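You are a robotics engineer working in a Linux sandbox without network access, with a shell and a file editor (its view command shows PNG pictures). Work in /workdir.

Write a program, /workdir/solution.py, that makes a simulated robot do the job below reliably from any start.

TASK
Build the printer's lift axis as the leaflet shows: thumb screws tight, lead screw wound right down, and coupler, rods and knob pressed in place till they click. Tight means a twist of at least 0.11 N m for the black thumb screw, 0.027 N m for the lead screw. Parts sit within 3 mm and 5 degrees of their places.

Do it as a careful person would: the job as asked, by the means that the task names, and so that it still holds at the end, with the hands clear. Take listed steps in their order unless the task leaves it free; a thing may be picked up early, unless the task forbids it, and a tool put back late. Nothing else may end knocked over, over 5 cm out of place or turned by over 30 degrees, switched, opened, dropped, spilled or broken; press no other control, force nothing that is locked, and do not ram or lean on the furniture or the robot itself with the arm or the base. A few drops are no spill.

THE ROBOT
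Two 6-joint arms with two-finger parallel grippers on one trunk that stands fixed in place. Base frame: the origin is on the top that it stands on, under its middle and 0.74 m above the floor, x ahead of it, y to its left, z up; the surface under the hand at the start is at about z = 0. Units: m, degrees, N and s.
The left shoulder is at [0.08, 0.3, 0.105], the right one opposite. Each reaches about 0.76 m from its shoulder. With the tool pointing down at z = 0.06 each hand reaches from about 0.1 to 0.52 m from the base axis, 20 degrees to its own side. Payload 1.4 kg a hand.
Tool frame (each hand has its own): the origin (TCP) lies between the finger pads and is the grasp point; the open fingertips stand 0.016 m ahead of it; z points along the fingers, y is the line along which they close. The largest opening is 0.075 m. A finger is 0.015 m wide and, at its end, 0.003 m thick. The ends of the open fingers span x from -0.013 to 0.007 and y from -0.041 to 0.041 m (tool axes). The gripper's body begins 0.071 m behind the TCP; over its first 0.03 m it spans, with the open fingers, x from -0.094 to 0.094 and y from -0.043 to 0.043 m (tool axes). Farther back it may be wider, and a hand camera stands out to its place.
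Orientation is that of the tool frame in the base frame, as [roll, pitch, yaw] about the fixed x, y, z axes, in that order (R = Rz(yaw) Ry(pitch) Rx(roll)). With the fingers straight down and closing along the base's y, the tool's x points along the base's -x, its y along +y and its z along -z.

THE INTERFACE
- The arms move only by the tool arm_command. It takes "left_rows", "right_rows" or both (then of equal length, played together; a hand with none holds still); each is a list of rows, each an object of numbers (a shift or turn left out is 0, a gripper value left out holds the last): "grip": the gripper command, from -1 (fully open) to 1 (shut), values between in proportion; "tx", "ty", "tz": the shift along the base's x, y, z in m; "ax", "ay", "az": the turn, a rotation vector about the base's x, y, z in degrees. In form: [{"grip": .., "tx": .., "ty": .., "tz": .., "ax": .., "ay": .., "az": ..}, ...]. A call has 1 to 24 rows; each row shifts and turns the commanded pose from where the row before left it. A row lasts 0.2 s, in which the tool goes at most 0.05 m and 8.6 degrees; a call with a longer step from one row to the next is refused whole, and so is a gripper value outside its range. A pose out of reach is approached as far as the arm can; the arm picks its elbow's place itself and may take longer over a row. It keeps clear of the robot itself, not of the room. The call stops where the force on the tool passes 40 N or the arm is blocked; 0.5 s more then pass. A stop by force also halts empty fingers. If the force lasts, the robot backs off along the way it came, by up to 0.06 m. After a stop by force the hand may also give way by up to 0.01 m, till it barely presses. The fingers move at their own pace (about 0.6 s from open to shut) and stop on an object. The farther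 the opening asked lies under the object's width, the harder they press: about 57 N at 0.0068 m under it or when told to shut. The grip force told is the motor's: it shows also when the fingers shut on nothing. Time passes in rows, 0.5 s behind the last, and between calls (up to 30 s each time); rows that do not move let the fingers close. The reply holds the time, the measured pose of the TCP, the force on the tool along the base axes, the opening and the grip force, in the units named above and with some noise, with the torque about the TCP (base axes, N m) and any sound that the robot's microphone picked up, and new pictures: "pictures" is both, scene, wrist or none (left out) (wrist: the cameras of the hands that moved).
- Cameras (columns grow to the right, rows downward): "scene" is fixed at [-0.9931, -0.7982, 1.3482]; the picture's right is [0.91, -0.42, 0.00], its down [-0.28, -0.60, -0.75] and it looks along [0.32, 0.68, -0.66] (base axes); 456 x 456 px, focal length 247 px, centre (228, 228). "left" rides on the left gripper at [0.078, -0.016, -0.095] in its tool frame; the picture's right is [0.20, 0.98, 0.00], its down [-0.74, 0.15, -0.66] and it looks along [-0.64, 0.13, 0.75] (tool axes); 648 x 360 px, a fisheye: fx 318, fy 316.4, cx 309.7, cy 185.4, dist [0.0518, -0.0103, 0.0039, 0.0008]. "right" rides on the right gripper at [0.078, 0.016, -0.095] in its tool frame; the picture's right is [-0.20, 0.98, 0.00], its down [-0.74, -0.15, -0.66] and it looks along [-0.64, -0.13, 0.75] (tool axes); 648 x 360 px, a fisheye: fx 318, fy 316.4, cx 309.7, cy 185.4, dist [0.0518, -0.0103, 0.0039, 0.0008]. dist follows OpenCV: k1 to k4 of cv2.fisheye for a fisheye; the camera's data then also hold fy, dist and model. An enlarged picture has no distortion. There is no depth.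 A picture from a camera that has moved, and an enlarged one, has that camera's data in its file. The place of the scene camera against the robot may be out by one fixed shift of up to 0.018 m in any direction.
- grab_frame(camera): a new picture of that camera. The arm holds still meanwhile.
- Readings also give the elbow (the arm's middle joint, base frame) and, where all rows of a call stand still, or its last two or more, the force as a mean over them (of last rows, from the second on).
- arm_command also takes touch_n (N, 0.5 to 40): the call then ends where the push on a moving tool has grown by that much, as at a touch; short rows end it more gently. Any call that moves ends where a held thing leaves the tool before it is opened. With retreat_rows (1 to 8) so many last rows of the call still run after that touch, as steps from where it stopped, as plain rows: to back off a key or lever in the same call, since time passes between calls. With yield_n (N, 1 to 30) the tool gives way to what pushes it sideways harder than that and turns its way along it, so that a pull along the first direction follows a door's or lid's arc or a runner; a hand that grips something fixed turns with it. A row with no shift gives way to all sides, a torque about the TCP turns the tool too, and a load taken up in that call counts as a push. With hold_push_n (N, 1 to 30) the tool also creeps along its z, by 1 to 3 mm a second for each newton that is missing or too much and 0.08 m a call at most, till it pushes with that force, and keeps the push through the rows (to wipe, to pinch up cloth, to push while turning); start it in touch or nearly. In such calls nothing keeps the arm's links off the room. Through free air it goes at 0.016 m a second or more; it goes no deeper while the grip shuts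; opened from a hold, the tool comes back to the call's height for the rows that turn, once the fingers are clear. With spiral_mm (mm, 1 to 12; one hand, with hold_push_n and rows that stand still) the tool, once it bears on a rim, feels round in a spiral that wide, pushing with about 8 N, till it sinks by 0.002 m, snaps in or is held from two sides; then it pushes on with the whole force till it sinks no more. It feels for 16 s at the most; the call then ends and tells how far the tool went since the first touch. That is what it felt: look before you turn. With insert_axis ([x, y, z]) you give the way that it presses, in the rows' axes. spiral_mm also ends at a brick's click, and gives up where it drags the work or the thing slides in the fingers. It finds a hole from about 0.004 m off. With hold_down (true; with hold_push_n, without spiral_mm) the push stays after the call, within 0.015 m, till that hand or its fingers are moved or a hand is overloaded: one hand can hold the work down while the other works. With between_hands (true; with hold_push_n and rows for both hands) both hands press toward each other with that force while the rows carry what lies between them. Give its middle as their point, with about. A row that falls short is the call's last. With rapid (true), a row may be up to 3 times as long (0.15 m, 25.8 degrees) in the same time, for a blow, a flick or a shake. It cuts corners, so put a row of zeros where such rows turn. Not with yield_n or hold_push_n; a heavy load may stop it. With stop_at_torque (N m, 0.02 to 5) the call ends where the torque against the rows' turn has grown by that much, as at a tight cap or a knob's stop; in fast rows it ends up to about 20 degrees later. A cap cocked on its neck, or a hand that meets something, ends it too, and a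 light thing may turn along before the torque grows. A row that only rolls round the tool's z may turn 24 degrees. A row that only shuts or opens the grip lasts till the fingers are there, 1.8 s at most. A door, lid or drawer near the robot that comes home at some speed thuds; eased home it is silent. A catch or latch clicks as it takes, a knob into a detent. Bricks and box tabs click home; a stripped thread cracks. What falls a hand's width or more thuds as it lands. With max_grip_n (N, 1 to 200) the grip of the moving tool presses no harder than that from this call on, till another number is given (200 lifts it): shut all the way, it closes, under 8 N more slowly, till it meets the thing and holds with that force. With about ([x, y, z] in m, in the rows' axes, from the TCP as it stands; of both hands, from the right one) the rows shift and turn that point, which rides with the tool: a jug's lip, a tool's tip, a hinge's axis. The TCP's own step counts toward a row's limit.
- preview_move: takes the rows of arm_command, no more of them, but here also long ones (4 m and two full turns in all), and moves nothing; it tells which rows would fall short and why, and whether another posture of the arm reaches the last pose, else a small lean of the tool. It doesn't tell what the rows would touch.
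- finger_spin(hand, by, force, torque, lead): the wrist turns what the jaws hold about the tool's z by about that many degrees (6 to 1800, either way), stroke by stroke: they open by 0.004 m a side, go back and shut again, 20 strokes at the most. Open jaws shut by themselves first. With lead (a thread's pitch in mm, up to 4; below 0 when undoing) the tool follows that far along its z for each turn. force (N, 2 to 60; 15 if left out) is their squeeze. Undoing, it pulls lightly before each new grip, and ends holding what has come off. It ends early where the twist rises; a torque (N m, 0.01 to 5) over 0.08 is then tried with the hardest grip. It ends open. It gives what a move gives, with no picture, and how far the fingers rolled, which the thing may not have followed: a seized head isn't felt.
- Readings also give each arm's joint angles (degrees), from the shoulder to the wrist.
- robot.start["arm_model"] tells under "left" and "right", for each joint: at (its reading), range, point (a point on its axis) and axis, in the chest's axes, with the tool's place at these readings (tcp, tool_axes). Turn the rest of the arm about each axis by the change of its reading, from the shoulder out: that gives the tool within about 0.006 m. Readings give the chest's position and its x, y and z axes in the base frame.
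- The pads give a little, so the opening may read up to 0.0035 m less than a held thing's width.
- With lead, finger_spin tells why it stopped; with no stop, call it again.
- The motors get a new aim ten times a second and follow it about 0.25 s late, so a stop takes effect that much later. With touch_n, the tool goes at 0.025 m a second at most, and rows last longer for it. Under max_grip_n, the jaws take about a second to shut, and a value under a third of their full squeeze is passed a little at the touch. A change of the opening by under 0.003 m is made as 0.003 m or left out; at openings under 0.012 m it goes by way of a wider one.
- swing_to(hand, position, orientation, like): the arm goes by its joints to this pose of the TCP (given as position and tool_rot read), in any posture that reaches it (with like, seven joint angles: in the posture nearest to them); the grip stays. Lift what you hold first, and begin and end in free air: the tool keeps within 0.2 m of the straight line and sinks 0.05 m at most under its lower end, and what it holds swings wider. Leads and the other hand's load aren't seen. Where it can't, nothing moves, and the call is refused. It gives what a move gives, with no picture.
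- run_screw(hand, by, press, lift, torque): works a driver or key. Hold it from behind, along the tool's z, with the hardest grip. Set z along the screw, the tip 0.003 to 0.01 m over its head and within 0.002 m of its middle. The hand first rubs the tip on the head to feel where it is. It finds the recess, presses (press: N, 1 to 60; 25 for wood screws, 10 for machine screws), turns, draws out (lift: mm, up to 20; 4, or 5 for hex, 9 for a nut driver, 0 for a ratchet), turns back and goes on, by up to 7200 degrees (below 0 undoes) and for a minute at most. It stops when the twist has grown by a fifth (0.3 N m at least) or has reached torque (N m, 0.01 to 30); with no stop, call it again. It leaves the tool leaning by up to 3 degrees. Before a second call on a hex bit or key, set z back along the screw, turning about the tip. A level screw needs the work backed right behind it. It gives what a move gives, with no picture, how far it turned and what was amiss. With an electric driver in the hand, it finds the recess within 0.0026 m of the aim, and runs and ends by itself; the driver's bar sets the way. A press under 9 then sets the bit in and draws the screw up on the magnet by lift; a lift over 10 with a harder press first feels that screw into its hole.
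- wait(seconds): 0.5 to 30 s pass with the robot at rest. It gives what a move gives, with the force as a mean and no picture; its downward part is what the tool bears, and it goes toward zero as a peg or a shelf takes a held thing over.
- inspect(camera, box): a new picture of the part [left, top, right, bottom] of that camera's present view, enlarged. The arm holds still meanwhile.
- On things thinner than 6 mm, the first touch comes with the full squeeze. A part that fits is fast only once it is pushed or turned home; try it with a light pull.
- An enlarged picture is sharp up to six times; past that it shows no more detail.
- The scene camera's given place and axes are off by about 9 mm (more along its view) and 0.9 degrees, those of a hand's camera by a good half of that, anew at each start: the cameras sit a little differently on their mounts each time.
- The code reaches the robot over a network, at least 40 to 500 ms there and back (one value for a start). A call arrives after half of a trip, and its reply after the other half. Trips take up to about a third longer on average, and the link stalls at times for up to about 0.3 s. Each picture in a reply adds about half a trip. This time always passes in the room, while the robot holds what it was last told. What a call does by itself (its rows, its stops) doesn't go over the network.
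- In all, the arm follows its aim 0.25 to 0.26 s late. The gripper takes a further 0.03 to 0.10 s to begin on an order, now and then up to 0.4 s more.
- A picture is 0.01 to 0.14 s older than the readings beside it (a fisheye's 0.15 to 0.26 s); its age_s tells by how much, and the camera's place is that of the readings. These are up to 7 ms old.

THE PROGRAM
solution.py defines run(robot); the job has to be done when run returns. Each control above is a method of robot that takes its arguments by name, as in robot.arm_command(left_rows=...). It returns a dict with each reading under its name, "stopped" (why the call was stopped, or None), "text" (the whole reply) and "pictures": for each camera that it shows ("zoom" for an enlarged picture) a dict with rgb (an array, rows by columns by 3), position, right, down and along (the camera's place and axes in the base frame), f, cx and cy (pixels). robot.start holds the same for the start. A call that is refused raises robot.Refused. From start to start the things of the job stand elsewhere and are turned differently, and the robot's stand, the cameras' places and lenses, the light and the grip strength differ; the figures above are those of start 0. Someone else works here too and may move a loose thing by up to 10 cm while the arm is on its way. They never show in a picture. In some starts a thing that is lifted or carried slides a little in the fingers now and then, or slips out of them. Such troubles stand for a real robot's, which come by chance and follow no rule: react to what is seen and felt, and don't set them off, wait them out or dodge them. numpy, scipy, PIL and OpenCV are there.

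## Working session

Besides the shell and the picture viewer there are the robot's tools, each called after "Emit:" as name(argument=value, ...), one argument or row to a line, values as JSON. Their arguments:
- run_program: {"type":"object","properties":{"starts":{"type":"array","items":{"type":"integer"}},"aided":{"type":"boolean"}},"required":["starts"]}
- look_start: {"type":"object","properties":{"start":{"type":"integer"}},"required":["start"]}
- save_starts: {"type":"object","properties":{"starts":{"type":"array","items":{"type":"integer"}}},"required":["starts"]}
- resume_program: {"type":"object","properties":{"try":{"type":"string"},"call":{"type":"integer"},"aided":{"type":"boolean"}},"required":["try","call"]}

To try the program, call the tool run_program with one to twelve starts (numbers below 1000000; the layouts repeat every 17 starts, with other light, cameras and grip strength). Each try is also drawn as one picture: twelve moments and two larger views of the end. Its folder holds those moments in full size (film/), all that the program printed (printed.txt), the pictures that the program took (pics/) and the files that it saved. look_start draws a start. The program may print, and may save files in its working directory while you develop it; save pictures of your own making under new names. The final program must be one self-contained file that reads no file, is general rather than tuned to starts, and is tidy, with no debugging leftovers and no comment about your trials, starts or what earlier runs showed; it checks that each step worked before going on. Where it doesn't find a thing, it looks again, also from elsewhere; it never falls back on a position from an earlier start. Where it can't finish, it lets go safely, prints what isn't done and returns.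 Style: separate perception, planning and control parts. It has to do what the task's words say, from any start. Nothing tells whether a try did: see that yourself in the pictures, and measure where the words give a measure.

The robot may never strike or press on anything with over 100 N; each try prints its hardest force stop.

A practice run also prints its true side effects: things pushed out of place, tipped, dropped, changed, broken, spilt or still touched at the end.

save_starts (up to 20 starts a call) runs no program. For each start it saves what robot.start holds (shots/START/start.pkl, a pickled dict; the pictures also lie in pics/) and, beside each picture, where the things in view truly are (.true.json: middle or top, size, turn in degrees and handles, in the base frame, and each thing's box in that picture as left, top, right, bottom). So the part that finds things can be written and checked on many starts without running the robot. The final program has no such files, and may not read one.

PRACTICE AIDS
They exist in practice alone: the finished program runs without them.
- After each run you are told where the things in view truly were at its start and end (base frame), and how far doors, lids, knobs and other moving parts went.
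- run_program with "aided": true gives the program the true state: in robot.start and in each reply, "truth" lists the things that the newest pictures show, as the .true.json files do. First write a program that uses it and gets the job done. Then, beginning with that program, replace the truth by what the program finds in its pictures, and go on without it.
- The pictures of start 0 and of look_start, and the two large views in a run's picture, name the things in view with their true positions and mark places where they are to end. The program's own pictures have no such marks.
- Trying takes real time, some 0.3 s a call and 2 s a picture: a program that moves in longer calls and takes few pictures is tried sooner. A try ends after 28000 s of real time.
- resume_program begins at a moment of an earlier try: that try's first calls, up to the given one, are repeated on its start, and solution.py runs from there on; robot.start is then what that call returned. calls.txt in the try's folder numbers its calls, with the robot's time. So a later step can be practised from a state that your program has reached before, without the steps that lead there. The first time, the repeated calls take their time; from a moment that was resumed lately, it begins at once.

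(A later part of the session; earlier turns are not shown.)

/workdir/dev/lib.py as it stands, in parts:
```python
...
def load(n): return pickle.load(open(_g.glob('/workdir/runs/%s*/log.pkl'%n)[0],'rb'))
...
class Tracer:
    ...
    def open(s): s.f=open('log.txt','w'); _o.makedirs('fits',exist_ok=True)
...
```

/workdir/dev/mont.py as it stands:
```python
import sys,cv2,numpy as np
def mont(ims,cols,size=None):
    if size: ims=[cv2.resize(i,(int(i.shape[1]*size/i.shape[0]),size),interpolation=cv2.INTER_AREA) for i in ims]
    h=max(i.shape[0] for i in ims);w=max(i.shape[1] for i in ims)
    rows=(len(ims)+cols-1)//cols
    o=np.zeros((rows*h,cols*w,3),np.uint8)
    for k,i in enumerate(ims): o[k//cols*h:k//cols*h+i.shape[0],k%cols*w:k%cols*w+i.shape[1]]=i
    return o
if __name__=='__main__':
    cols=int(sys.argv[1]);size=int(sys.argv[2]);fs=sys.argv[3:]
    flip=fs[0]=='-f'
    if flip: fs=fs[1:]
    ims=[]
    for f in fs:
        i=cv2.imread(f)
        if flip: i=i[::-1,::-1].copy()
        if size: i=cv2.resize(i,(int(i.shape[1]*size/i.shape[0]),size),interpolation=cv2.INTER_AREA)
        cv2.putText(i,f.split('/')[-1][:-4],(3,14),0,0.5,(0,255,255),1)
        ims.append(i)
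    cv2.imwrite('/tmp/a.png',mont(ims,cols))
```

```bash
cd /workdir/dev; cat lg; grep -n "STEP\|site" ../runs/063_start135/log.txt | cut -c1-200 | tail -16; awk '/STEP fit the sleeve 1/{f=1} f' ../runs/063_start135/log.txt | cut -c1-190 | head -120
```

```text
#!/bin/bash
# lg RUN [from-regex] : log without good fits
d=/workdir/runs/$1; [ -d $d ] || d=$(ls -d /workdir/runs/$1* | head -1)
awk -v r="${2:-.}" '$0~r{p=1} p' $d/log.txt | grep -vE "^ +[~^]+$|^Traceback|^  File .*(exp|solution).py" | awk -v f="${F:-0}" '(!/fit#/ && !/\] hunt/) || (f && /BAD/)' | cut -c1-${W:-230}
41:[88 132] STEP catch what rolls from the stand cpu 15 rss 447 foot [0.219, 0.089] -162 | 
42:[88 132] STEP find the loose parts cpu 15 rss 447 foot [0.219, 0.089] -162 | 
77:[123 187] STEP catch what rolls cpu 27 rss 511 foot [0.219, 0.089] -162 | 
79:[123 187] STEP turn the foot into reach cpu 27 rss 511 foot [0.219, 0.089] -162 | 
81:[126 199] site site=False move=False
82:[126 199] STEP fit the motor cpu 27 rss 511 foot [0.219, 0.089] -162 | 
135:[185 287] STEP fit the strap cpu 40 rss 511 foot [0.219, 0.089] -162 | motor [0, -1, 0]/0
152:[224 329] STEP fit the screw 1 cpu 41 rss 511 foot [0.219, 0.089] -162 | motor [0, -1, 0]/0 | strap [0, 0, 0]/0
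205:[290 419] STEP fit the screw 2 cpu 60 rss 511 foot [0.219, 0.089] -162 | strap [0, 0, 0]/0 | screw 1 [0, 1, 5]/0
227:[342 495] STEP run screw 1 in cpu 65 rss 511 foot [0.219, 0.089] -162 | screw 1 [1, 0, 5]/0 | screw 2 [-1, -1, 5]/0
259:[463 751] STEP tighten screw 2 cpu 67 rss 511 foot [0.219, 0.089] -162 | screw 1 [0, 0, -1]/0 | screw 2 [-1, -1, 5]/0
298:[589 998] STEP tighten screw 1 cpu 70 rss 511 foot [0.219, 0.087] -161 | screw 1 [1, 0, 0]/0 | screw 2 [0, 0, 0]/0
316:[622 1029] STEP fit the coupler cpu 72 rss 511 foot [0.219, 0.087] -161 | screw 1 [0, 1, 0]/0 | screw 2 [0, 0, 0]/0
339:[657 1074] STEP fit the rod 1 cpu 73 rss 511 foot [0.22, 0.088] -161 | screw 2 [0, -1, 0]/0 | coupler [0, -1, -1]/0
363:[699 1135] STEP fit the rod 2 cpu 76 rss 511 foot [0.22, 0.088] -161 | coupler [0, -1, -1]/0 | rod 1 [-1, -1, 0]/0
386:[742 1189] STEP fit the sleeve 1 cpu 79 rss 511 foot [0.22, 0.088] -161 | rod 1 [-1, -1, 0]/0 | rod 2 [0, 0, 0]/0
[742 1189] STEP fit the sleeve 1 cpu 79 rss 511 foot [0.22, 0.088] -161 | rod 1 [-1, -1, 0]/0 | rod 2 [0, 0, 0]/0
[742 1189] move name=sleeve 1 hand=left cost=3.2404 tilt=26.0 pinch=[0.    0.    0.048] relay=False
[748 1203] fit#218 left sleeve 1 sup 0.84 n 81 surprise 1.6  [ 0.5  1.1  0.5  0.2 -0.1  0. ]
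[750 1204] fit#219 left sleeve 1 sup 0.94 n 120 surprise 1.5  [-1.1 -0.7 -0.1 -0.1 -0.1 -0. ]
[757 1212] gripped name=sleeve 1 w=0.0188 miss=[-1.  -0.3  0.2]
[769 1244] fit#220 left foot sup 0.97 n 183 surprise 0.8  [ 0.9 -0.1 -0.   0.  -0.   0.1]
[770 1244] fit#221 left sleeve 1 sup 0.95 n 106 surprise 1.2  [ 0.9 -0.2  0.3 -0.1  0.  -0. ]
[774 1250] enter name=sleeve 1 attempt=0 push=0.0 past=3.1031 F=[-0.2 -1.   1.1]
[775 1253] MISHAP Setback the sleeve 1 is not in the fingers as it was ['fit', 'put', 'lower', 'go']
[782 1264] fit#222 left foot sup 0.03 n 179 surprise 0.2 BAD [ 0.1  0.1 -0.   0.  -0.   0. ]
[783 1264] hunt name=foot merit=0.0972 change=[11.4 -5.6 -0.   0.  -0.2  9.9]
[783 1264] fit#223 left foot sup 0.09 n 168 surprise 0.1 BAD [-0.3 -0.1  0.  -0.  -0.   0.1]
[783 1264] hunt name=foot merit=0.0888 change=[-3.3  0.5 -0.1 -0.  -0.1  9.8]
[783 1264] fit#224 left foot sup 0.07 n 177 surprise 0.1 BAD [ 0.1 -0.   0.   0.   0.   0.1]
[783 1264] hunt name=foot merit=0.0837 change=[ 0.5  5.6 -0.  -0.  -0.1 -9.6]
[783 1264] fit#225 left foot sup 0.04 n 163 surprise 1.0 BAD [-0.5 -2.   0.  -0.   0.  -2.3]
[784 1268] MISHAP Missing the foot is not where it was ['fit', 'put', 'lower', 'enter', 'look']
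[793 1284] fit#226 left foot sup 0.02 n 268 surprise 0.9 BAD [ 1.3  0.5 -0.   0.  -0.   0.2]
[794 1284] hunt name=foot merit=0.0907 change=[  9.8 -11.3   0.   -0.2  -0.    1.3]
[794 1284] fit#227 left foot sup 0.09 n 257 surprise 1.6 BAD [ 0.8 -3.1  0.  -0.  -0.  -4.2]
[794 1284] hunt name=foot merit=0.0821 change=[ 8.  -7.   0.1  0.   0.   7.3]
[794 1284] fit#228 left foot sup 0.06 n 292 surprise 0.4 BAD [-0.2  0.5 -0.   0.  -0.   1.2]
[794 1284] hunt name=foot merit=0.0696 change=[ 7.9 -7.   0.1 -0.3 -0.1  7.8]
[794 1284] fit#229 left foot sup 0.07 n 261 surprise 1.3 BAD [ 0.9 -2.9  0.1 -0.  -0.  -3.1]
[797 1294] fit#230 left foot sup 0.02 n 266 surprise 1.4 BAD [-1.3 -2.3  0.2 -0.   0.   0.1]
[798 1294] hunt name=foot merit=0.0749 change=[ 17.1 -12.7   0.   -0.2  -0.1  -1.9]
[798 1294] fit#231 left foot sup 0.12 n 288 surprise 1.9 BAD [ 0.3 -3.9  0.3 -0.1 -0.  -5.4]
[798 1294] hunt name=foot merit=0.0674 change=[ 0.5 -7.9  0.1  0.1 -0.2 -4.1]
[798 1294] fit#232 left foot sup 0.09 n 279 surprise 2.1 BAD [ 2.9 -6.2  0.2 -0.  -0.  -3.1]
[798 1294] hunt name=foot merit=0.0625 change=[12.3 -4.7  0.1  0.1 -0.  10.3]
[798 1294] fit#233 left foot sup 0.06 n 280 surprise 0.2 BAD [-0.3 -0.  -0.   0.   0.   0.5]
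[806 1318] CRASH Traceback (most recent call last):
  File "/workdir/dev/exp.py", line 80, in run
    try: f(robot)
         ~^^^^^^^
  File "solution.py", line 5, in run
    x=setup(robot);x.run();TRACE.say('END',note(x))
                   ~~~~~^^
  File "/workdir/dev/src/j_job.py", line 38, in run
    self.persist(*self.steps[0][1:])
    ~~~~~~~~~~~~^^^^^^^^^^^^^^^^^^^^
  File "/workdir/dev/src/j_job.py", line 52, in persist
    self.recover(mishap, attempt)
    ~~~~~~~~~~~~^^^^^^^^^^^^^^^^^
  File "/workdir/dev/src/j_job.py", line 74, in recover
    self.finder.refind(self.lost[0])
    ~~~~~~~~~~~~~~~~~~^^^^^^^^^^^^^^
  File "/workdir/dev/src/j_find.py", line 278, in refind
    self.search(name)
    ~~~~~~~~~~~^^^^^^
  File "/workdir/dev/src/j_find.py", line 300, in search
    self.scour(name, apply(last, heart_of(name)) * [1, 1, 0], tallest)
    ~~~~~~~~~~^^^^^^^^^^^^^^^^^^^^^^^^^^^^^^^^^^^^^^^^^^^^^^^^^^^^^^^^
  File "/workdir/dev/src/j_find.py", line 321, in scour
    self.planner.clutter = clutter + keep_off * (height > 0.07)
                                     ~~~~~~~~~^~~~~~~~~~~~~~~~~
TypeError: can't multiply sequence by non-int of type 'numpy.bool'
```

```bash
cd /workdir/dev; cat src/i_skills.py
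```

```text
# Joint angles of the left arm, high above everything, from which its camera sees its side of the table.
SURVEY_POSTURES = np.array([[-24, -14, 93, 79, 15, -52], [-52, -26, 101, 77, 27, -58], [-28, 4, 68, 67, 28, -107],
                            [10, -30, 96, 77, 11, -71], [45, -35, 113, 75, 43, -101], [65, -5, 99, 71, 37, -105],
                            [52, -1, 77, 83, -11, 103], [10, -36, 96, 82, -32, 105]], float)
UNSEEN = [Block(shift(0.3, 0, 0.09), (1, 1, 0.09)), Block(shift(0.68, 0, 0.14), (0.3, 1, 0.135))]


def pecks_for(name):
    """Small changes of a part's pose by which it is tried at a narrow place, in their order."""
    near, far = ([shift(radius * np.cos(a), radius * np.sin(a)) for a in np.radians([0, 180, 90, 270]) + radius / MM]
                 for radius in (1.3 * MM, 2.4 * MM))
    turns = [turn(Z, angle) for angle in (1.6, -1.6, 3, -3) if symmetry_of(name)]
    return [np.eye(4)] * 2 + turns[:2] + near + turns[2:] + far


class Hands:
    """What the two arms can do with the parts."""

    def __init__(self, link, belief, eyes, planner):
        self.link, self.belief, self.eyes, self.planner = link, belief, eyes, planner
        self.arms, self.hold = {hand: Arm(link, belief, hand) for hand in HANDS}, {}

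    # ---- Getting about

    def travel(self, hand, q, berth=0.018):
        arm = self.arms[hand]
        space = self.planner.space(hand)
        for share in (1.0, 0.55, 0.25) if space.clearance(q)[0] > -0.005 else ():
            route = space.route(arm.joints(), q, share * berth)
            if route is not None:
                self.belief.trodden[hand] = [*self.belief.trodden[hand][-20:], arm.joints(), *route]
                for posture in route:
                    arm.follow([posture], min(0.6 if self.belief.held_by(hand) else 1.0, 2 * share), rest=int(np.array_equal(posture, q)))
                return
        self.belief.unlucky[hand].append(q)
        raise NoWay(f'the {hand} arm finds no free way')

    def rise(self, hand):
        """Lifts a hand from where it stands at the start, clear of what may be between its fingers."""
        arm = self.arms[hand]
        start = arm.pose()
        outward = start[:2, 3] - shoulder(hand)[:2]
        plane, far = on_table(*shoulder(hand)[:2], heading(outward)), norm(outward)
        facing = turn(Z, yaw_of(start @ DOWN) - heading(outward)) @ DOWN
        for reach, height, tilt, pace in ((far, 0.14, 3, 0.5), (far - 0.01, 0.23, 23, 1), (min(far, 0.2), 0.23, 23, 1)):
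            if start[2, 3] < 0.2:
                arm.glide(plane @ shift(reach, 0, height) @ turn(Y, -tilt) @ facing, pace=pace, rest=0)

    def assume(self, hand, posture):
        """Goes high above the table to a posture that is given for the left arm."""
        offsets = self.belief.errors[hand][0]
        q = np.clip(mirrored(hand, posture), LOWEST + offsets + 3, HIGHEST + offsets - 3)
        if np.abs(q - self.arms[hand].joints()).max() > 6:
            self.travel(hand, q, 0.025)

    def park(self, hand):
        self.assume(hand, PARKED)

    def approach(self, hand, poses, opening=None):
        """Goes to the first of these tool poses, with the other arm out of the way of them all and empty fingers at some opening."""
        q = self.belief.solve(hand, np.array(poses))
        if np.isnan(q).any():
            raise Setback('a pose is out of reach')
        if opening:
            self.open_if_free(hand, opening)
        mine, other = self.planner.body(hand, q), self.planner.body(OTHER[hand])
        if (cdist(mine[0], other[0]) - mine[1][:, None] - other[1]).min() < 0.04:
            self.park(OTHER[hand])
        try:
            self.travel(hand, q[0])
        except NoWay:
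            self.park(OTHER[hand])
            self.travel(hand, q[0])
        if opening:
            self.open_to(hand, opening)

    def take_post(self, hand, postures, costs):
        """Goes to the best of some postures that can be reached; tells whether there was one."""
        for best in np.argsort(costs)[:4]:
            if self.planner.space(hand).route(self.arms[hand].joints(), postures[best]) is not None:
                self.travel(hand, postures[best])
                return True
        return False

    def watch(self, hand, target, others_postures, along=None):
        """Points a hand's camera at a spot, clear of where the other arm will work; tells whether it could."""
        self.open_if_free(hand)
        for way in (along, None) if along is not None else (None,):
            if self.take_post(hand, *self.planner.lookouts(hand, target, (0.22, 0.28, 0.35, 0.43), (20, 32, 45, 58), others_postures, along=way)):
                self.open_if_free(hand)
                return True
        return False

    # ---- Taking and leaving

    def open_to(self, hand, opening):
        if abs(self.arms[hand].opening() - opening) > 0.0025:
            self.arms[hand].grip(opening, 200)

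    def open_if_free(self, hand, opening=FULL_OPENING):
        """Sets empty fingers to an opening if there is room; wide open they are out of their camera's view."""
        if self.planner.space(hand, opening=opening).clearance(self.arms[hand].joints())[0] > 0.008:
            self.open_to(hand, opening)

    def take(self, name, move):
        arm, lift = self.arms[move.hand], self.planner.lift_for(name)
        self.grasp(name, move)
        arm.carry(WEIGHTS.get(kind_of(name), 0.2))
        arm.glide(moved(arm.pose(), lift * Z), pace=0.4)

    def grasp(self, name, move):
        hand, arm, hold, spin = move.hand, self.arms[move.hand], move.hold, move.spin
        for _ in range(4):
            self.belief.reframe(name, spin)
            planned, doubts = self.belief.pose(name) @ move.grasp, resting_doubts(name, self.belief.pose(name))
            self.approach(hand, [hold.backed(planned), planned], hold.width + hold.spare)
            seen = self.eyes.track([hand], name, doubts)
            if seen is False:
                raise Missing(name)
            goal = self.belief.pose(name) @ move.grasp
            if norm(goal[:3, 3] - planned[:3, 3]) < 0.008 and angle_between(goal[:3, 1], planned[:3, 1]) < 10:
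                break
            spin = self.planner.boldly(self.planner.respin, name, move)
            if spin is None:
                raise Setback(f'the {name} has moved')
        else:
            raise Setback(f'the {name} does not lie still')
        arm.glide(hold.backed(goal, 0.35), PINCH)
        if self.eyes.track([hand], name, doubts[:2] if is_lying(self.belief.pose(name)) or not seen else doubts[:1]) is False:
            arm.glide(hold.backed(goal), PINCH)
            raise Missing(name)
        self.close_on(hand, name, hold, move.grasp)

    def close_on(self, hand, name, hold, grasp):
        arm, goal = self.arms[hand], self.belief.pose(name) @ grasp
        arm.glide(goal, PINCH, pace=0.15)
        arm.settle(goal, PINCH, 0.0007)
        arm.grip(0.0, 200)
        TRACE('gripped', name=name, w=arm.opening(), miss=(arm.miss(goal, PINCH) * 1e3).round(1))
        self.hold[hand] = hold
        if not self.holds(hand):
            self.open_to(hand, hold.width + hold.spare)
            arm.glide(hold.backed(goal), PINCH)
            raise Missing(name)
        self.belief.hang(name, hand)
        self.belief.reframe(name, grasp @ inverse(squared(grasp)))
        grasp = squared(grasp)
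        self.belief.loosen(name, carried(grasp, spread([0.5, 2, 0.3], [2, 1, 2], PINCH)))
        self.belief.constrain(hand, name, inverse(grasp), np.linalg.inv(carried(grasp, spread([99, 0.25, 99], [0.3, 99, 0.3], PINCH))))

    def holds(self, hand):
        width = self.hold[hand].width
        return -min(0.0045, 0.6 * width) < self.arms[hand].opening() - width < 0.0012

    def let_go(self, hand, name, parent):
        arm = self.arms[hand]
        arm.grip(self.hold[hand].width + SPARE_TO_LEAVE, 200)
        self.belief.hang(name, parent)
        arm.carry(0.0)
        arm.glide(self.hold[hand].backed(arm.pose()))

    def review(self, hand, name):
        """Measures how a held part hangs in the fingers, with the other hand's camera too if that can be done."""
        pose, tool = self.belief.pose(name), self.arms[hand].pose()
        cameras = [OTHER[hand]] * self.watch(OTHER[hand], apply(pose, 0.02 * Z), (), tool[:3, 1]) + [hand]
        self.eyes.track_held(cameras, name, sliding_doubts(inverse(self.belief.local[name])), True)

    def dropped(self, hand):
        """The part that has slipped out of a hand, if any."""
        name = self.belief.held_by(hand)
        if name:
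            self.link.call('wait', seconds=1.0)
            if self.arms[hand].opening() < 0.5 * self.hold[hand].width:
                self.belief.hang(name, 'base')
                self.arms[hand].carry(0.0)
                return name
        return None


class NoWay(Setback):
    """An arm is hemmed in."""


class BadGrasp(Setback):
    """A part has to be set down and taken anew."""


class Missing(Setback):
    """A part is not where it was thought to be."""

    def __init__(self, name):
        super().__init__(f'the {name} is not where it was')
        self.name = name


def resting_doubts(name, pose):
    """By how much a part at rest may have shifted and turned about the vertical: a little, more, and more yet if it can roll."""
    if symmetry_of(name) or is_lying(pose):
        turns = np.array([0.02, 0.02, 1.0])
    else:
        turns = np.array([0.5, 0.5, 0.02]) if kind_of(name) in ('rod', 'lead screw', 'screw') else np.full(3, 0.02)
    level = inverse(pose) @ frame(origin=apply(pose, heart_of(name)))
    doubts = [carried(level, spread([size, size, 0.05], turns * size)) for size in (1.0, 6.0)]
    if can_roll(name, pose):
        doubts.append(carried(level @ turn(Z, heading(pose[:3, 2])), spread([6, 18, 0.05], turns * 14)))
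    return doubts


def sliding_doubts(grasp):
    """By how much a part in this grasp may have slid and swung between the pads: a little, and much."""
    return [carried(grasp, spread([size, 0.15 * size, size], [0.2 * size, turned, 0.2 * size], PINCH)) + spread([0.01, 0.01, down], 0.01)
            for size, turned, down in ((0.7, 1.4, 0.01), (3, 6, 5))]


class Fitting:
    """Brings one held part onto its seat, watched by both cameras."""

    def __init__(self, hands, hand, name, seat, in_place=False):
        self.hands, self.belief, self.eyes, self.link = hands, hands.belief, hands.eyes, hands.link
        self.hand, self.arm, self.name, self.seat = hand, hands.arms[hand], name, seat
        self.grasp, self.offset, self.cameras = inverse(self.belief.local[name]), np.eye(4), [hand]
        self.clicks = self.link.clicks
        if in_place:
            yaw = yaw_of(inverse(seat.pose) @ self.belief.relative(seat.parent, name)[0])
            self.goal, self.lowest = seat.pose @ turn(Z, yaw - (wrap(yaw, 360 / symmetry_of(name)) if symmetry_of(name) else 0)), 0.0
            return
        way = hands.planner.boldly(hands.planner.delivery, hand, name, seat, hands.hold[hand])
        if way is None:
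            raise BadGrasp(f'the {name} cannot reach its place in this grasp')
        self.goal, self.lowest = seat.pose @ way[1], way[2]

    def place(self, height=0.0):
        """The pose that the part is to have at some height over its seat, shifted as its guides are there."""
        pose, strays = moved(self.belief.pose(self.seat.parent) @ self.goal, height * Z), []
        for guide in self.seat.guides:
            level = np.clip(self.goal[2, 3] + height - SEATS[guide].pose[2, 3], 0, top_of(guide)[2])
            strays.append(apply(self.belief.pose(guide) - self.belief.pose('foot') @ SEATS[guide].pose, level * Z))
        return moved(pose, np.mean(strays, 0) * [1, 1, 0]) if strays else pose

    def tool(self, height):
        return self.place(height) @ self.offset @ inverse(self.belief.local[self.name])

    def tip(self):
        return self.belief.local[self.name][:3, 3]

    def height(self):
        return self.belief.pose(self.name)[2, 3] - self.place()[2, 3]

    def go(self, height, pace=0.4, **options):
        reply = self.arm.glide(self.tool(height), self.tip(), pace, **options)
        if not self.hands.holds(self.hand):
            raise Setback(f'the {self.name} is not in the fingers as it was')
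        return reply

    def arrive(self):
        stations = [self.tool(height) for height in (self.seat.top + HOVER, self.lowest)]
        stations.append(self.hands.hold[self.hand].backed(stations[-1]))
        target = self.place()[:3, 3] + (self.seat.top + 0.006) * Z
        along = stations[0][:3, 1] if is_long(self.name) else None
        postures = self.belief.solve(self.hand, np.array(stations))
        if (self.seat.parent != 'base' or is_long(self.name)) and self.hands.watch(OTHER[self.hand], target, postures, along):
            self.cameras.append(OTHER[self.hand])
        if len(self.belief.unlucky[self.hand]) < 5 and self.eyes.slippage(self.name) > 0.008:
            raise Setback(f'the {self.name} has slid down in the fingers')
        self.hands.approach(self.hand, stations)

    def look(self, wary=False):
        """Measures the seat and the part; one that has slid far in the fingers is planned for anew."""
        parent, setbacks = self.seat.parent, len(self.belief.unlucky[self.hand])
        if parent != 'base' and self.eyes.track(self.cameras[::-1], parent, resting_doubts(parent, np.eye(4))) is False:
            raise Missing(parent)
        for guide in self.seat.guides:
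            self.eyes.track(self.cameras, guide, [spread([0.2, 0.2, 0.05], [0.1, 0.1, 0.3 * bool(symmetry_of(guide))])])
        cameras = self.cameras[::-1] if is_long(self.name) else self.cameras
        sure = self.eyes.track_held(cameras, self.name, sliding_doubts(self.grasp), wary or setbacks > 0)
        slide = self.grasp @ self.belief.local[self.name]
        if parent != 'base' and setbacks < 5 and not (sure and norm(slide[:3, 3]) < 0.006 and lean_of(slide) < 4):
            raise Setback(f'the {self.name} has slid in the fingers')

    def enter(self, entry):
        """Feels the part past a narrow place; a round one, which can't jam, is also given a light push."""
        depth = min(0.006, entry - self.lowest + 0.003)
        for attempt, offset in enumerate(pecks_for(self.name)):
            if attempt:
                self.go(entry + 0.005)
            if attempt < 2 and entry == self.seat.top or attempt == 1:
                self.look(attempt > 0)
            self.offset = offset
            self.go(entry + 0.004, 0.25)
            if self.arm.settle(self.tool(entry + 0.002), self.tip()) > 0.005:
                break
            for push in (0.0, 4.0) if attempt and not symmetry_of(self.name) else (0.0,):
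                self.go(entry - depth, 0.12, push=push)
                TRACE('enter', name=self.name, attempt=attempt, push=push, past=(entry - self.height()) * 1e3, F=self.link.force(self.hand))
                if self.height() < entry - min(0.003, entry - self.lowest - 0.001):
                    return
        raise Setback(f'the {self.name} does not go in')

    def lower(self):
        """Brings the part down to where it is let go; where that fails, it is drawn out again."""
        try:
            if not len(self.seat.entries):
                self.look()
                self.go(self.lowest + 0.006)
                self.arm.settle(self.tool(self.lowest + 0.004), self.tip())
            for entry in self.seat.entries[self.seat.entries > self.lowest]:
                self.enter(entry)
            floor = max(self.lowest, self.seat.rest)
            self.go(floor + 0.002, 0.3, push=0.0)
            self.go(floor - 0.002 * (self.lowest <= self.seat.rest), 0.15, push=0.0)
            TRACE('lowered', name=self.name, height=self.height() * 1e3, floor=floor * 1e3, F=self.link.force(self.hand), lat=(self.arm.miss(self.tool(floor), self.tip())[:2] * 1e3).round(1))
            aside = norm(self.arm.miss(self.tool(floor), self.tip())[:2]) * (self.seat.parent != 'base')
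            if self.height() > max(floor, self.seat.rest + self.seat.fall) + 0.006 or aside > 0.005:
                raise Setback(f'the {self.name} sticks above its place')
        except Setback:
            if self.hands.holds(self.hand):
                self.arm.glide(moved(self.arm.pose(), max(0.001, self.seat.top + HOVER - self.height()) * Z), pace=0.3)
            raise

    def stir(self):
        """Moves the part about on its seat by a little, and leaves it in the middle."""
        self.look()
        height = self.height()
        for self.offset in pecks_for(self.name)[1:8] + [np.eye(4)]:
            self.go(height, 0.2, push=0.0, rest=2)

    def clicked(self):
        return self.link.clicks > self.clicks

    def press(self):
        """Pushes harder step by step till the part clicks."""
        for push in np.arange(4, min(34, strongest_push(self.hand, self.arm.joints())), 3):
            if self.clicked() or self.go(self.height(), 0.25, push=push, rest=2)['stopped']:
                break
            TRACE('press', push=push, height=self.height() * 1e3, F=self.link.force(self.hand), lat=(self.arm.miss(self.tool(0), self.tip())[:2] * 1e3).round(1))
        self.go(self.height(), 0.4, push=0.0)

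    def release(self):
        """Lets the part go, and notes where it should now lie."""
        try:
            self.hands.let_go(self.hand, self.name, self.seat.parent)
        finally:
            pose = moved(self.goal, self.seat.rest * (not self.clicked()) * Z)
            doubt = spread([0.7, 0.7, 2], [1, 1, 0.01 + bool(symmetry_of(self.name))])
            self.belief.put(self.name, self.seat.parent, pose, doubt if self.seat.parent != 'base' else 4 * resting_doubts(self.name, pose)[0])


class Winding:
    """Turns a screw home stroke by stroke."""

    def __init__(self, hands, name):
        self.hands, self.belief, self.eyes, self.link = hands, hands.belief, hands.eyes, hands.link
        self.name, self.thread = name, SEATS[name].thread
        plan = hands.planner.strokes(name, SEATS[name])
        if plan is None:
            raise Setback(f'no hand can turn the {name}')
        self.hand, self.grasp, self.angles, self.door = plan
        self.arm, self.cameras, self.strokes = hands.arms[self.hand], [self.hand], 0
        self.opening = self.thread.hold.width + self.thread.hold.spare
        hands.hold[self.hand] = self.thread.hold

    def __enter__(self):
        stations = [self.thread.hold.backed(self.tool(self.door))] + [self.tool(angle) for angle in self.angles[::3]]
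        target = apply(self.tool(self.door), PINCH)
        if self.hands.watch(OTHER[self.hand], target, self.belief.solve(self.hand, np.array(stations))):
            self.cameras.append(OTHER[self.hand])
        self.hands.approach(self.hand, stations, self.opening)
        self.look()
        self.arm.glide(self.tool(self.door), PINCH)
        return self

    def __exit__(self, *_):
        self.hands.open_to(self.hand, self.opening)
        self.swing(self.door)
        self.arm.glide(self.thread.hold.backed(self.arm.pose()))

    def height(self):
        return self.hands.planner.misfit(self.name)[0][2]

    def tool(self, angle, sunk=0.0):
        above = max(0.0, self.height() - self.thread.follow) + sunk
        pinch = apply(self.grasp, PINCH)[2] * Z
        return frame(origin=apply(self.belief.pose(self.name), pinch - above * Z) - pinch) @ turn(Z, angle) @ self.grasp

    def angle(self):
        middle = self.angles.mean()
        return middle + wrap(yaw_of(self.arm.pose() @ inverse(self.grasp)) - middle)

    def look(self):
        if self.eyes.track(self.cameras, 'foot', resting_doubts('foot', np.eye(4))) is False:
            raise Missing('foot')
        doubts = [spread([0.05, 0.05, size], 0.01) for size in ((0.01,) if is_long(self.name) else (0.6, 4.0))]
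        if self.eyes.track(self.cameras, self.name, doubts) is False:
            raise Missing(self.name)

    def arc(self, end):
        start = self.angle()
        return np.linspace(start, end, 2 + int(abs(end - start) / 10))[1:]

    def swing(self, end):
        self.arm.follow(self.arm.postures([self.tool(angle) for angle in self.arc(end)]))

    def stroke(self, **options):
        """Takes a new grip and turns; gives the angle, and whether something stopped it."""
        self.swing(self.angles[0])
        self.strokes += 1
        if self.strokes % 3 == 0:
            self.look()
        self.arm.settle(self.tool(self.angles[0]), PINCH, 0.0008, 3)
        self.arm.grip(0.0, self.thread.squeeze)
        if not self.hands.holds(self.hand):
            raise Missing(self.name)
        start, angles = self.angle(), self.arc(self.angles[-1])
        sinks = np.minimum(self.thread.pitch * (start - angles) / 360, max(0.0, self.height() + 0.001))
        reply = self.arm.follow(self.arm.postures([self.tool(*aim) for aim in zip(angles, sinks)]), 0.9, push=0.5, **options)
        turned = start - self.angle()
        self.belief.reframe(self.name, shift(z=-min(sinks[-1], self.thread.pitch * turned / 360)))
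        TRACE('stroke', name=self.name, height=self.height() * 1e3, turned=turned, twist=self.link.readings[self.hand + '_moment'][2], F=self.link.force(self.hand), miss=(self.arm.miss(self.tool(self.angle()), PINCH) * 1e3).round(1))
        self.arm.glide(self.tool(self.angle() + 2), PINCH, push=0.0, rest=0)
        self.arm.grip(self.opening, 200)
        return turned, reply['stopped']

    def degrees_left(self):
        return 360 * max(0.0, self.height()) / self.thread.pitch

    def till_stopped(self, times):
        """Winds till the twist has ended so many strokes in a row early, the last one at once if it is to be tight."""
        allowance, stops, arc = 1.5 * self.degrees_left() + 2000, 0, np.ptp(self.angles)
        while allowance > 0:
            turned, stopped = self.stroke(stop_at_torque=self.thread.twist)
            stops, allowance = stops + 1 if stopped and turned < 0.85 * arc else 0, allowance - max(turned, 60)
            if stops >= times + 3 or stops >= times and self.height() < 0.002 and (times == 1 or turned < 15):
                return
        raise Setback(f'the {self.name} does not come tight')

    def till_slipping(self):
        """Winds all the way down and on, with the fingers slipping on the screw, which they do at more than its twist."""
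        left = self.degrees_left() + 420
        while left > 0:
            left -= max(self.stroke()[0], 20)


def seat_at(x, y, z, yaw=0.0):
    return shift(x * MM, y * MM, z * MM) @ turn(Z, yaw)


THUMB_THREAD = Thread(0.8, Hold(17, (28, 29.5), spare=9), squeeze=45, twist=0.15, follow=6)
LEAD_THREAD = Thread(8, Hold(8, (128, 120, 112, 104), spare=14, way_out=SIDEWAYS), squeeze=30)
SEATS = {
    'motor': Seat(seat_at(0, 0, 8), [20]),
    'strap': Seat(seat_at(0, 0, 46, 90), [22, 2], ['motor']),
    'screw 1': Seat(seat_at(0, POST_Y, 36.7), [17.5], ['strap'], rest=5.3, fall=5, thread=THUMB_THREAD),
    'screw 2': Seat(seat_at(0, -POST_Y, 36.7), [17.5], ['strap'], rest=5.3, fall=5, thread=THUMB_THREAD),
    'coupler': Seat(seat_at(0, 0, 57.5), [10.5], ['motor'], rest=2, push=16),
    'rod 1': Seat(seat_at(ROD_X, 0, 8), [20], rest=2, push=20),
    'rod 2': Seat(seat_at(-ROD_X, 0, 8), [20], rest=2, push=20),
    'sleeve 1': Seat(seat_at(ROD_X, 0, 28), [150], ['rod 1'], fall=46),
    'sleeve 2': Seat(seat_at(-ROD_X, 0, 28), [150], ['rod 2'], fall=46),
    'carriage': Seat(seat_at(0, 0, 88), [90], ['rod 1', 'rod 2'], fall=46),
    'bushing 1': Seat(seat_at(ROD_X, 0, 89), [89], ['rod 1'], rest=15, fall=10),
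    'bushing 2': Seat(seat_at(-ROD_X, 0, 89), [89], ['rod 2'], rest=15, fall=10),
    'lead screw': Seat(seat_at(0, 0, 70.5), [37.5], ['carriage'], rest=32, thread=LEAD_THREAD),
    'top block': Seat(seat_at(0, 0, 166), [39.5, 12], ['rod 1', 'rod 2', 'lead screw'], fall=5),
    'knob': Seat(seat_at(0, 0, 193.5), [12], ['lead screw'], rest=2, push=16),
}
```

```bash
cd /workdir/dev; sed -n '770,786p' ../runs/063_start135/calls.txt | cut -c1-260; ls ../runs/063_start135 | head -40; cat fv.py; cat src/h_control.py
```

```text
770 1244.6 s inspect
771 1246.2 s arm_command
772 1247.0 s arm_command
773 1247.7 s arm_command
774 1249.7 s arm_command
775 1253.2 s arm_command
776 1254.1 s swing_to
777 1255.7 s wait
778 1256.4 s swing_to
779 1260.3 s arm_command
780 1261.7 s arm_command
781 1263.8 s arm_command
782 1263.9 s inspect
783 1264.2 s inspect
784 1267.8 s arm_command
785 1268.5 s swing_to
786 1270.1 s wait
0000.ck
0088.ck
0123.ck
0126.ck
0185.ck
0224.ck
0290.ck
0342.ck
0463.ck
0589.ck
0622.ck
0657.ck
0699.ck
0742.ck
calls.txt
film
film.png
fits
log.pkl
log.txt
pics
printed.txt
solution.py
from lib import *
# python3 fv.py RUN cols size idx...  (-n: no overlay)
a=sys.argv[1:];plain='-n' in a
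if plain: a.remove('-n')
run,cols,size=a[0],int(a[1]),int(a[2]);ims=[]
for i in a[3:]:
    f=getfit(run,i);im=f['view'].rgb.copy();k=size/max(im.shape[:2]);im=cv2.resize(im,None,fx=k,fy=k,interpolation=cv2.INTER_AREA)
    if not plain:
      for key,c in(('px0',(255,0,255)),('px',(0,255,0))):
        for p in f[key]:
            if np.abs(p).max()<5000: cv2.circle(im,tuple(int(round(((x+.5)*k-.5)*8)) for x in p),6,c,-1,cv2.LINE_AA,3)
    im=np.ascontiguousarray(im[::-1,::-1]);cv2.putText(im,'%s %s %.2f'%(i,f['name'],f['sup']),(3,14),0,0.5,(255,255,0),1);ims.append(im)
show(ims,cols,None,False)


# ======================================================================================
# Control
# ======================================================================================

class Setback(Exception):
    """Something did not go as planned; the step may be tried again."""


class Link:
    """Talks to the robot and keeps its newest readings."""

    def __init__(self, robot, belief):
        self.robot, self.belief = robot, belief
        self.readings, self.clicks = {}, 0
        self.take(robot.start)

    def take(self, reply):
        self.readings.update(reply)
        self.clicks += any(line.startswith('heard') and ('snap' in line or 'click' in line) for line in reply['text'].splitlines())
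        for hand in HANDS:
            if hand + '_position' in reply:
                q = solve_joints(hand, self.read_pose(hand))
                coarse = joints_of(hand, reply[hand + '_joint angles'])
                self.belief.note_joints(hand, q if np.abs(q - coarse).max() < 0.5 else coarse)
        return reply

    def call(self, control, **arguments):
        try:
            reply = getattr(self.robot, control)(**arguments)
        except self.robot.Refused as refusal:
            self.heed(str(refusal))
            raise Setback(f'{control} was refused: {refusal}') from refusal
        self.heed(reply['text'])
        TRACE('call', control=control, arguments=arguments, reply=reply)
        return self.take(reply)

    def heed(self, text):
        """Keeps farther from the robot itself once its guard has stepped in."""
        self.belief.shyness = min(0.012, self.belief.shyness + 0.003 * ("robot's body" in text or 'other arm' in text))

    def picture(self, hand, box=None):
        if box is None:
            return self.call('grab_frame', camera=hand)['pictures'][hand]
        return self.call('inspect', camera=hand, box=box)['pictures']['zoom']

    def read_pose(self, hand):
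        axes = Rotation.from_euler('xyz', self.readings[hand + '_tool_rot'], degrees=True).as_matrix()
        return frame(axes, self.readings[hand + '_position'])

    def opening(self, hand):
        return self.readings[hand + '_gripper_width']

    def force(self, hand):
        return np.array(self.readings[hand + '_wrist_force'])

    def clock(self):
        return self.readings['clock']


def row_between(A, B):
    shift_, turn_ = B[:3, 3] - A[:3, 3], np.degrees(to_twist(frame(B[:3, :3] @ A[:3, :3].T))[3:])
    return dict(zip(('tx', 'ty', 'tz', 'ax', 'ay', 'az'), map(float, np.r_[shift_, turn_])))


def grip_for(opening):
    return float(np.clip(1 - opening / 0.0378, -1, 1)) if opening < FULL_OPENING - 0.001 else -1.0


class Arm:
    """Moves one hand to true poses.

    The joints are springs with friction, so each is aimed ahead by its slack and by what the load
    and the wanted push bend it."""

    USUAL_SLACK = np.array([0.2, 0.3, 0.45, 0.38, 0.36, 0.4])
    USUAL_TRAIL = np.array([0.0, 0.17, -0.3, 0.12, -0.1, 0.0])

    def __init__(self, link, belief, hand):
        self.link, self.belief, self.hand = link, belief, hand
        self.aim = belief.reading[hand].copy()
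        self.trail, self.slack = self.USUAL_TRAIL.copy(), self.USUAL_SLACK.copy()
        self.weight, self.push, self.astray = 0.0, 0.0, False

    def joints(self):
        return self.belief.true_joints(self.hand)

    def pose(self):
        return self.belief.pose(self.hand)

    def opening(self):
        return self.link.opening(self.hand)

    def carry(self, weight):
        self.weight = self.belief.load[self.hand] = weight

    def send(self, aims, grip=None, rest=0, **options):
        """Plays one row for each aim of the joints; gives the last reply."""
        poses = tool_at(self.hand, np.vstack([self.aim, aims]))
        rows = [row_between(A, B) for A, B in zip(poses, poses[1:])] + [{} for _ in range(rest)]
        if grip is not None:
            rows[0]['grip'] = grip
        for first in range(0, len(rows), 24):
            reply = self.link.call('arm_command', **{self.hand + '_rows': rows[first:first + 24]}, **options)
            if 'out of reach' in reply['text']:
                self.find_aim()
                return {**reply, 'stopped': 'a pose was out of reach'}
            if reply['stopped']:
                self.lose_aim()
                return reply
        self.aim = aims[-1].copy()
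        return reply

    def lose_aim(self):
        self.aim, self.push = self.belief.reading[self.hand].copy(), 0.0
        self.belief.load[self.hand] = self.weight

    def find_aim(self):
        """Sets the motors' aim to where the arm stands; if the robot refuses that here, it is done after the next move."""
        self.lose_aim()
        place, orientation, joints = (self.link.readings[self.hand + key] for key in ('_position', '_tool_rot', '_joint angles'))
        try:
            self.link.call('swing_to', hand=self.hand, position=place, orientation=orientation, like=joints)
            self.astray = False
        except Setback:
            self.astray = True

    def follow(self, path, pace=1.0, grip=None, rest=1, push=None, **options):
        """Goes through true postures from where the arm stands.

        A push (N, downward) is given where the hand touches something."""
        path = np.vstack([self.joints(), path])
        start = self.belief.reading[self.hand]
        fine = np.linspace(0, len(path) - 1, max(40, 4 * len(path)))
        path = np.c_[tuple(np.interp(fine, np.arange(len(path)), joint) for joint in path.T)]
        ahead = path[np.minimum(np.arange(len(path)) + 10, len(path) - 1)]
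        behind = path[np.maximum(np.arange(len(path)) - (30 if len(fine) == 40 else 10), 0)]
        way = np.where(np.abs(ahead - behind) > 0.025, np.sign(ahead - behind), 0.0)
        pushes = np.interp(np.arange(len(path)), [0, 39], [self.push, push or 0.0])
        self.push = push or 0.0
        self.belief.load[self.hand] = self.weight - self.push
        readings = self.belief.readings_for(self.hand, path, np.where(way == 0, self.belief.play[self.hand], way))
        bend = yielding(self.hand, path, self.weight - pushes)
        aims = np.clip(readings + self.trail + way * self.slack - bend, LOWEST - [0, 0, 20, 0, 0, 0], HIGHEST)
        reply = self.send(self.paced(aims, pace), grip, rest, **options)
        if push is None:
            if reply['stopped']:
                raise Setback(f'the {self.hand} arm stopped: {reply["stopped"]}')
            if self.astray:
                self.find_aim()
            else:
                self.learn_friction(way[-1], self.belief.reading[self.hand] - start, readings[-1] - start)
        return reply

    def paced(self, aims, pace):
        """Picks the aims that make rows of even length, with a gentle start and end."""
        aims = np.vstack([np.linspace(self.aim, aims[0], 12), aims[1:]])
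        poses = tool_at(self.hand, aims)
        steps = np.linalg.norm(np.diff(poses[:, :3, 3], axis=0), axis=1) / 0.042
        turns = np.linalg.norm(np.diff(poses[:, :3, :3], axis=0), axis=(1, 2)) / np.sqrt(2) / np.radians(7.4)
        rows = np.r_[0, np.cumsum(np.maximum(steps, turns) / pace + 1e-9)]
        count = int(np.ceil(rows[-1]))
        lengths = np.r_[0.6, np.ones(count - 1), 0.4] if rows[-1] > 0.6 else np.ones(1)
        marks = np.cumsum(lengths) / lengths.sum() * rows[-1]
        return np.c_[tuple(np.interp(marks, rows, joint) for joint in aims.T)]

    def learn_friction(self, way, went, asked):
        short = np.clip(asked - went, -0.7, 0.7)
        stuck = np.abs(went) < 0.05
        short = np.where(stuck, way * np.minimum(np.abs(asked), 0.15), short)
        self.trail = np.clip(self.trail + 0.3 * short, self.USUAL_TRAIL - 1.2, self.USUAL_TRAIL + 1.2)
        self.slack = np.clip(self.slack + 0.05 * way * short, 0.3 * self.USUAL_SLACK, 2 * self.USUAL_SLACK)

    def line(self, goal, point=(0, 0, 0)):
        """Postures that carry a point of the tool straight to where it lies at the goal pose."""
        at = shift(*point)
        A, B = self.pose() @ at, goal @ at
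        twist = to_twist(inverse(A) @ B)
        count = 1 + int(max(norm(twist[:3]) / 0.006, np.degrees(norm(twist[3:])) / 3))
        return self.postures([between(A, B, share) @ inverse(at) for share in np.arange(1, count + 1) / count])

    def postures(self, poses):
        path = self.belief.solve(self.hand, np.array(poses))
        beyond = np.maximum(LOWEST - path, path - HIGHEST) + self.belief.errors[self.hand][0] * np.sign(-path)
        if not (beyond < 3).all() or np.abs(np.diff(np.vstack([self.joints(), path]), axis=0)).max() > 40:
            raise Setback('a pose is out of reach')
        return path

    def glide(self, goal, point=(0, 0, 0), pace=0.5, **options):
        return self.follow(self.line(goal, point), pace, **options)

    def miss(self, goal, point):
        return apply(self.pose(), point) - apply(goal, point)

    def settle(self, goal, point=(0, 0, 0), within=0.0005, tries=10):
        """Corrects the pose till a point of the tool is over its place; gives the sideways miss, inf if the tool is held up."""
        for attempt in range(tries):
            miss = self.miss(goal, point)
            TRACE('settle', miss=(miss * 1e3).round(1), dq=(self.joints() - self.belief.solve(self.hand, goal)).round(2))
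            if attempt > 1 and miss[2] > 0.005:
                return np.inf
            if norm(miss * [1, 1, 0.4]) < within * (1 + 0.1 * attempt) and norm(to_twist(inverse(goal) @ self.pose())[3:]) < 0.015:
                break
            self.glide(goal, point, rest=0)
        TRACE('settled', q=self.belief.reading[self.hand], F=self.link.force(self.hand))
        return norm(self.miss(goal, point)[:2])

    def grip(self, opening, force=None):
        limit = {} if force is None else {'max_grip_n': force}
        return self.link.call('arm_command', **{self.hand + '_rows': [{'grip': grip_for(opening)}]}, **limit)
```

```bash
cd /workdir/dev; cat lib.py | head -80; python3 - <<'E'
import pickle
f=open('/workdir/runs/063_start135/log.pkl','rb');L=[]
try:
    while 1: L.append(pickle.load(f))
except EOFError: pass
print(len(L),type(L[0]));print(str(L[-30])[:600])
E
```

```text
import glob as _g, os as _o, pickle, time, json, sys, resource, traceback
for _f in sorted(_g.glob('/workdir/dev/src/*.py')):
    exec(compile(open(_f).read(), _f, 'exec'))
np.set_printoptions(precision=4, suppress=True, linewidth=200)
from mont import mont
def load(n): return pickle.load(open(_g.glob('/workdir/runs/%s*/log.pkl'%n)[0],'rb'))
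def cam_pose(p): return frame(Rotation.from_matrix(np.array([p['right'],p['down'],p['along']]).T).as_matrix(),p['position'])
def tool_pose(s,h): return frame(Rotation.from_euler('xyz',s[h+'_tool_rot'],degrees=True).as_matrix(),s[h+'_position'])
def tint0(rgb):
    t=tones_of(cv2.blur(rgb,(5,5)))[::4,::4].reshape(-1,3)
    m=(t[:,0]>0.05)&(t[:,0]<0.45)&(t[:,1]<-0.25)&(t[:,1]>-0.8)&(t[:,2]>3.8)
    return np.median(t[m,:2],0) if m.sum()>50 else np.array([0.22,-0.45])
def draw(img,view,outline,T,col=(0,255,0),k=1):
    for p in view.project(apply(T,outline.points)):
        if np.abs(p).max()<5000: cv2.circle(img,(int(round(((p[0]+.5)*k-.5)*8)),int(round(((p[1]+.5)*k-.5)*8))),8,col,-1,cv2.LINE_AA,3)
    return img
def show(ims,cols,size=None,flip=True,name='/tmp/a.png'):
    cv2.imwrite(name,mont([np.ascontiguousarray(i[::-1,::-1,::-1] if flip else i[...,::-1]) for i in ims],cols,size))
class Tracer:
    """dev only: text log + pickled fits"""
    def __init__(s): s.f=None; s.n=0; s.link=None; s.calls=0; s.keep=True; s.quiet=(); s.seen=[]; s.note=lambda j:''
    def open(s): s.f=open('log.txt','w'); _o.makedirs('fits',exist_ok=True)
    def say(s,*a):
        if s.f: print('[%d %.0f]'%(s.calls,s.link.clock() if s.link else 0),*a,file=s.f,flush=True)
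    def __call__(s,what,**k):
        if not s.f or what in s.quiet: return
        if what=='call':
            s.calls+=1;r=k['reply']
            s.last=r
            if 'truth' in r:
                s.truth=r['truth']
                if s.truth: s.seen.append(s.truth)
            extra=[l for l in r.get('text','').splitlines() if not l.startswith(('clock','left_','right_','chest','left joints','right joints','stops so far','stopped in')) and k['control'] not in('inspect','grab_frame')]
            if extra or r.get('stopped'): s.say('  reply',k['control'],{a:b for a,b in k['arguments'].items() if 'rows' not in a},r.get('stopped'),extra)
        elif what=='settle':
            s.settles=getattr(s,'settles',[])+[k]
        elif what=='settled':
            if len(s.settles)>=5 and norm(s.settles[-1]['miss'])>1.0: s.say('SETTLE',[u['miss'].tolist() for u in s.settles],'dq',s.settles[-1]['dq'],'q',k['q'].round(),'F',k['F'])
            s.settles=[]
        elif what=='step':
            j=k['job'];s.link=j.link;s.say('STEP',k['title'],'cpu %.0f rss %d'%(time.process_time(),resource.getrusage(0).ru_maxrss/1e3),s.note(j))
            r=j.link.robot;j.link.robot=None;pickle.dump((j,s.calls),open('%04d.ck'%s.calls,'wb'));j.link.robot=r
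        elif what=='mishap':
            e=k['error'];s.say('MISHAP',type(e).__name__,e,[f.name for f in traceback.extract_tb(e.__traceback__)][1:] if isinstance(e,Setback) else traceback.format_exc())
        elif what=='survey': pickle.dump(dict(shots=k['shots'],b=s.link.belief.__dict__,truth=s.seen),open('log.pkl','wb'))
        elif what=='fit':
            f=k['fit'];d=to_twist(inverse(k['guess'])@f.pose)*[1e3,1e3,1e3,57.3,57.3,57.3]
            s.say('fit#%d'%s.n,k['hand'],k['name'],'sup %.2f n %d surprise %.1f'%(f.support,f.samples,k['surprise']),'' if k['good'] else 'BAD',d.round(1))
            if s.keep:
                v=k['view'];px=lambda T:v.project(apply(T,k['outline_at'](T).points))
                cv2.imwrite('fits/%d.jpg'%s.n,v.rgb[...,::-1],[cv2.IMWRITE_JPEG_QUALITY,97])
                pickle.dump(dict(name=k['name'],hand=k['hand'],guess=k['guess'],prior=k['prior'],pose=f.pose,info=f.information,sup=f.support,px=px(f.pose),px0=px(k['guess']),lens=(v.focal,v.centre,v.dist,v.table_tint),
                    around=[(n,inverse(s.link.belief.pose(camera_of(k['hand'])))@s.link.belief.pose(n)) for n in list(s.link.belief.local)+list(HANDS)],open={h:s.link.opening(h) for h in HANDS},cam=s.link.belief.pose(camera_of(k['hand'])),q=s.link.belief.reading[k['hand']],play=s.link.belief.play[k['hand']]),open('fits/%d.pkl'%s.n,'wb'))
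            s.n+=1
        else: s.say(what,*['%s=%s'%(a,np.round(b,4) if isinstance(b,(np.ndarray,float)) else b) for a,b in k.items()])
TRACE=Tracer()
def rundir(n): return sorted(_g.glob('/workdir/runs/%s*'%n))[0]
def getfit(run,i):
    d=rundir(run);f=pickle.load(open(f'{d}/fits/{i}.pkl','rb'));rgb=cv2.imread(f'{d}/fits/{i}.jpg')[...,::-1];fo,c,dist,tint=f['lens']
    f['view']=View(dict(rgb=rgb,f=fo[0],fy=fo[1],cx=c[0]+.5,cy=c[1]+.5,dist=dist,model='fisheye' if dist is not None else ''),tint);return f
def fit_around(f):
    others=[(shape_of(n),T) for n,T in f['around'] if n!=f['name'] and kind_of(n) in SHAPES and norm(T[:3,3]-f['pose'][:3,3])<0.2]
    return others,[(finger_bodies(f['open'][n]),T) for n,T in f['around'] if n in HANDS]
TRUE={'axis foot':'foot','lift motor':'motor','motor strap':'strap','black thumb screw':'screw','shaft coupler':'coupler','guide rod':'rod','stop sleeve':'sleeve','lift carriage':'carriage','brass bushing':'bushing','lead screw':'lead screw','top block':'top block','jog knob':'knob'}
1 <class 'dict'>Traceback (most recent call last):
  File "<stdin>", line 6, in <module>
IndexError: list index out of range
```

```bash
cd /workdir/dev; python3 fv.py 063_start135 3 480 220 221 222 226 230 219; ls ../runs/063_start135/film ../runs/063_start135/pics | head -30
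```

```text
../runs/063_start135/film:
00_0s.png
01_37s.png
02_97s.png
03_141s.png
04_206s.png
05_325s.png
06_451s.png
07_691s.png
08_815s.png
09_956s.png
10_1177s.png
11_1318s.png

../runs/063_start135/pics:
000_left.json
000_left.png
000_right.json
000_right.png
000_scene.json
000_scene.png
010_zoom.json
010_zoom.png
012_right.json
012_right.png
014_right.json
014_right.png
015_zoom.json
015_zoom.png
018_right.json
```

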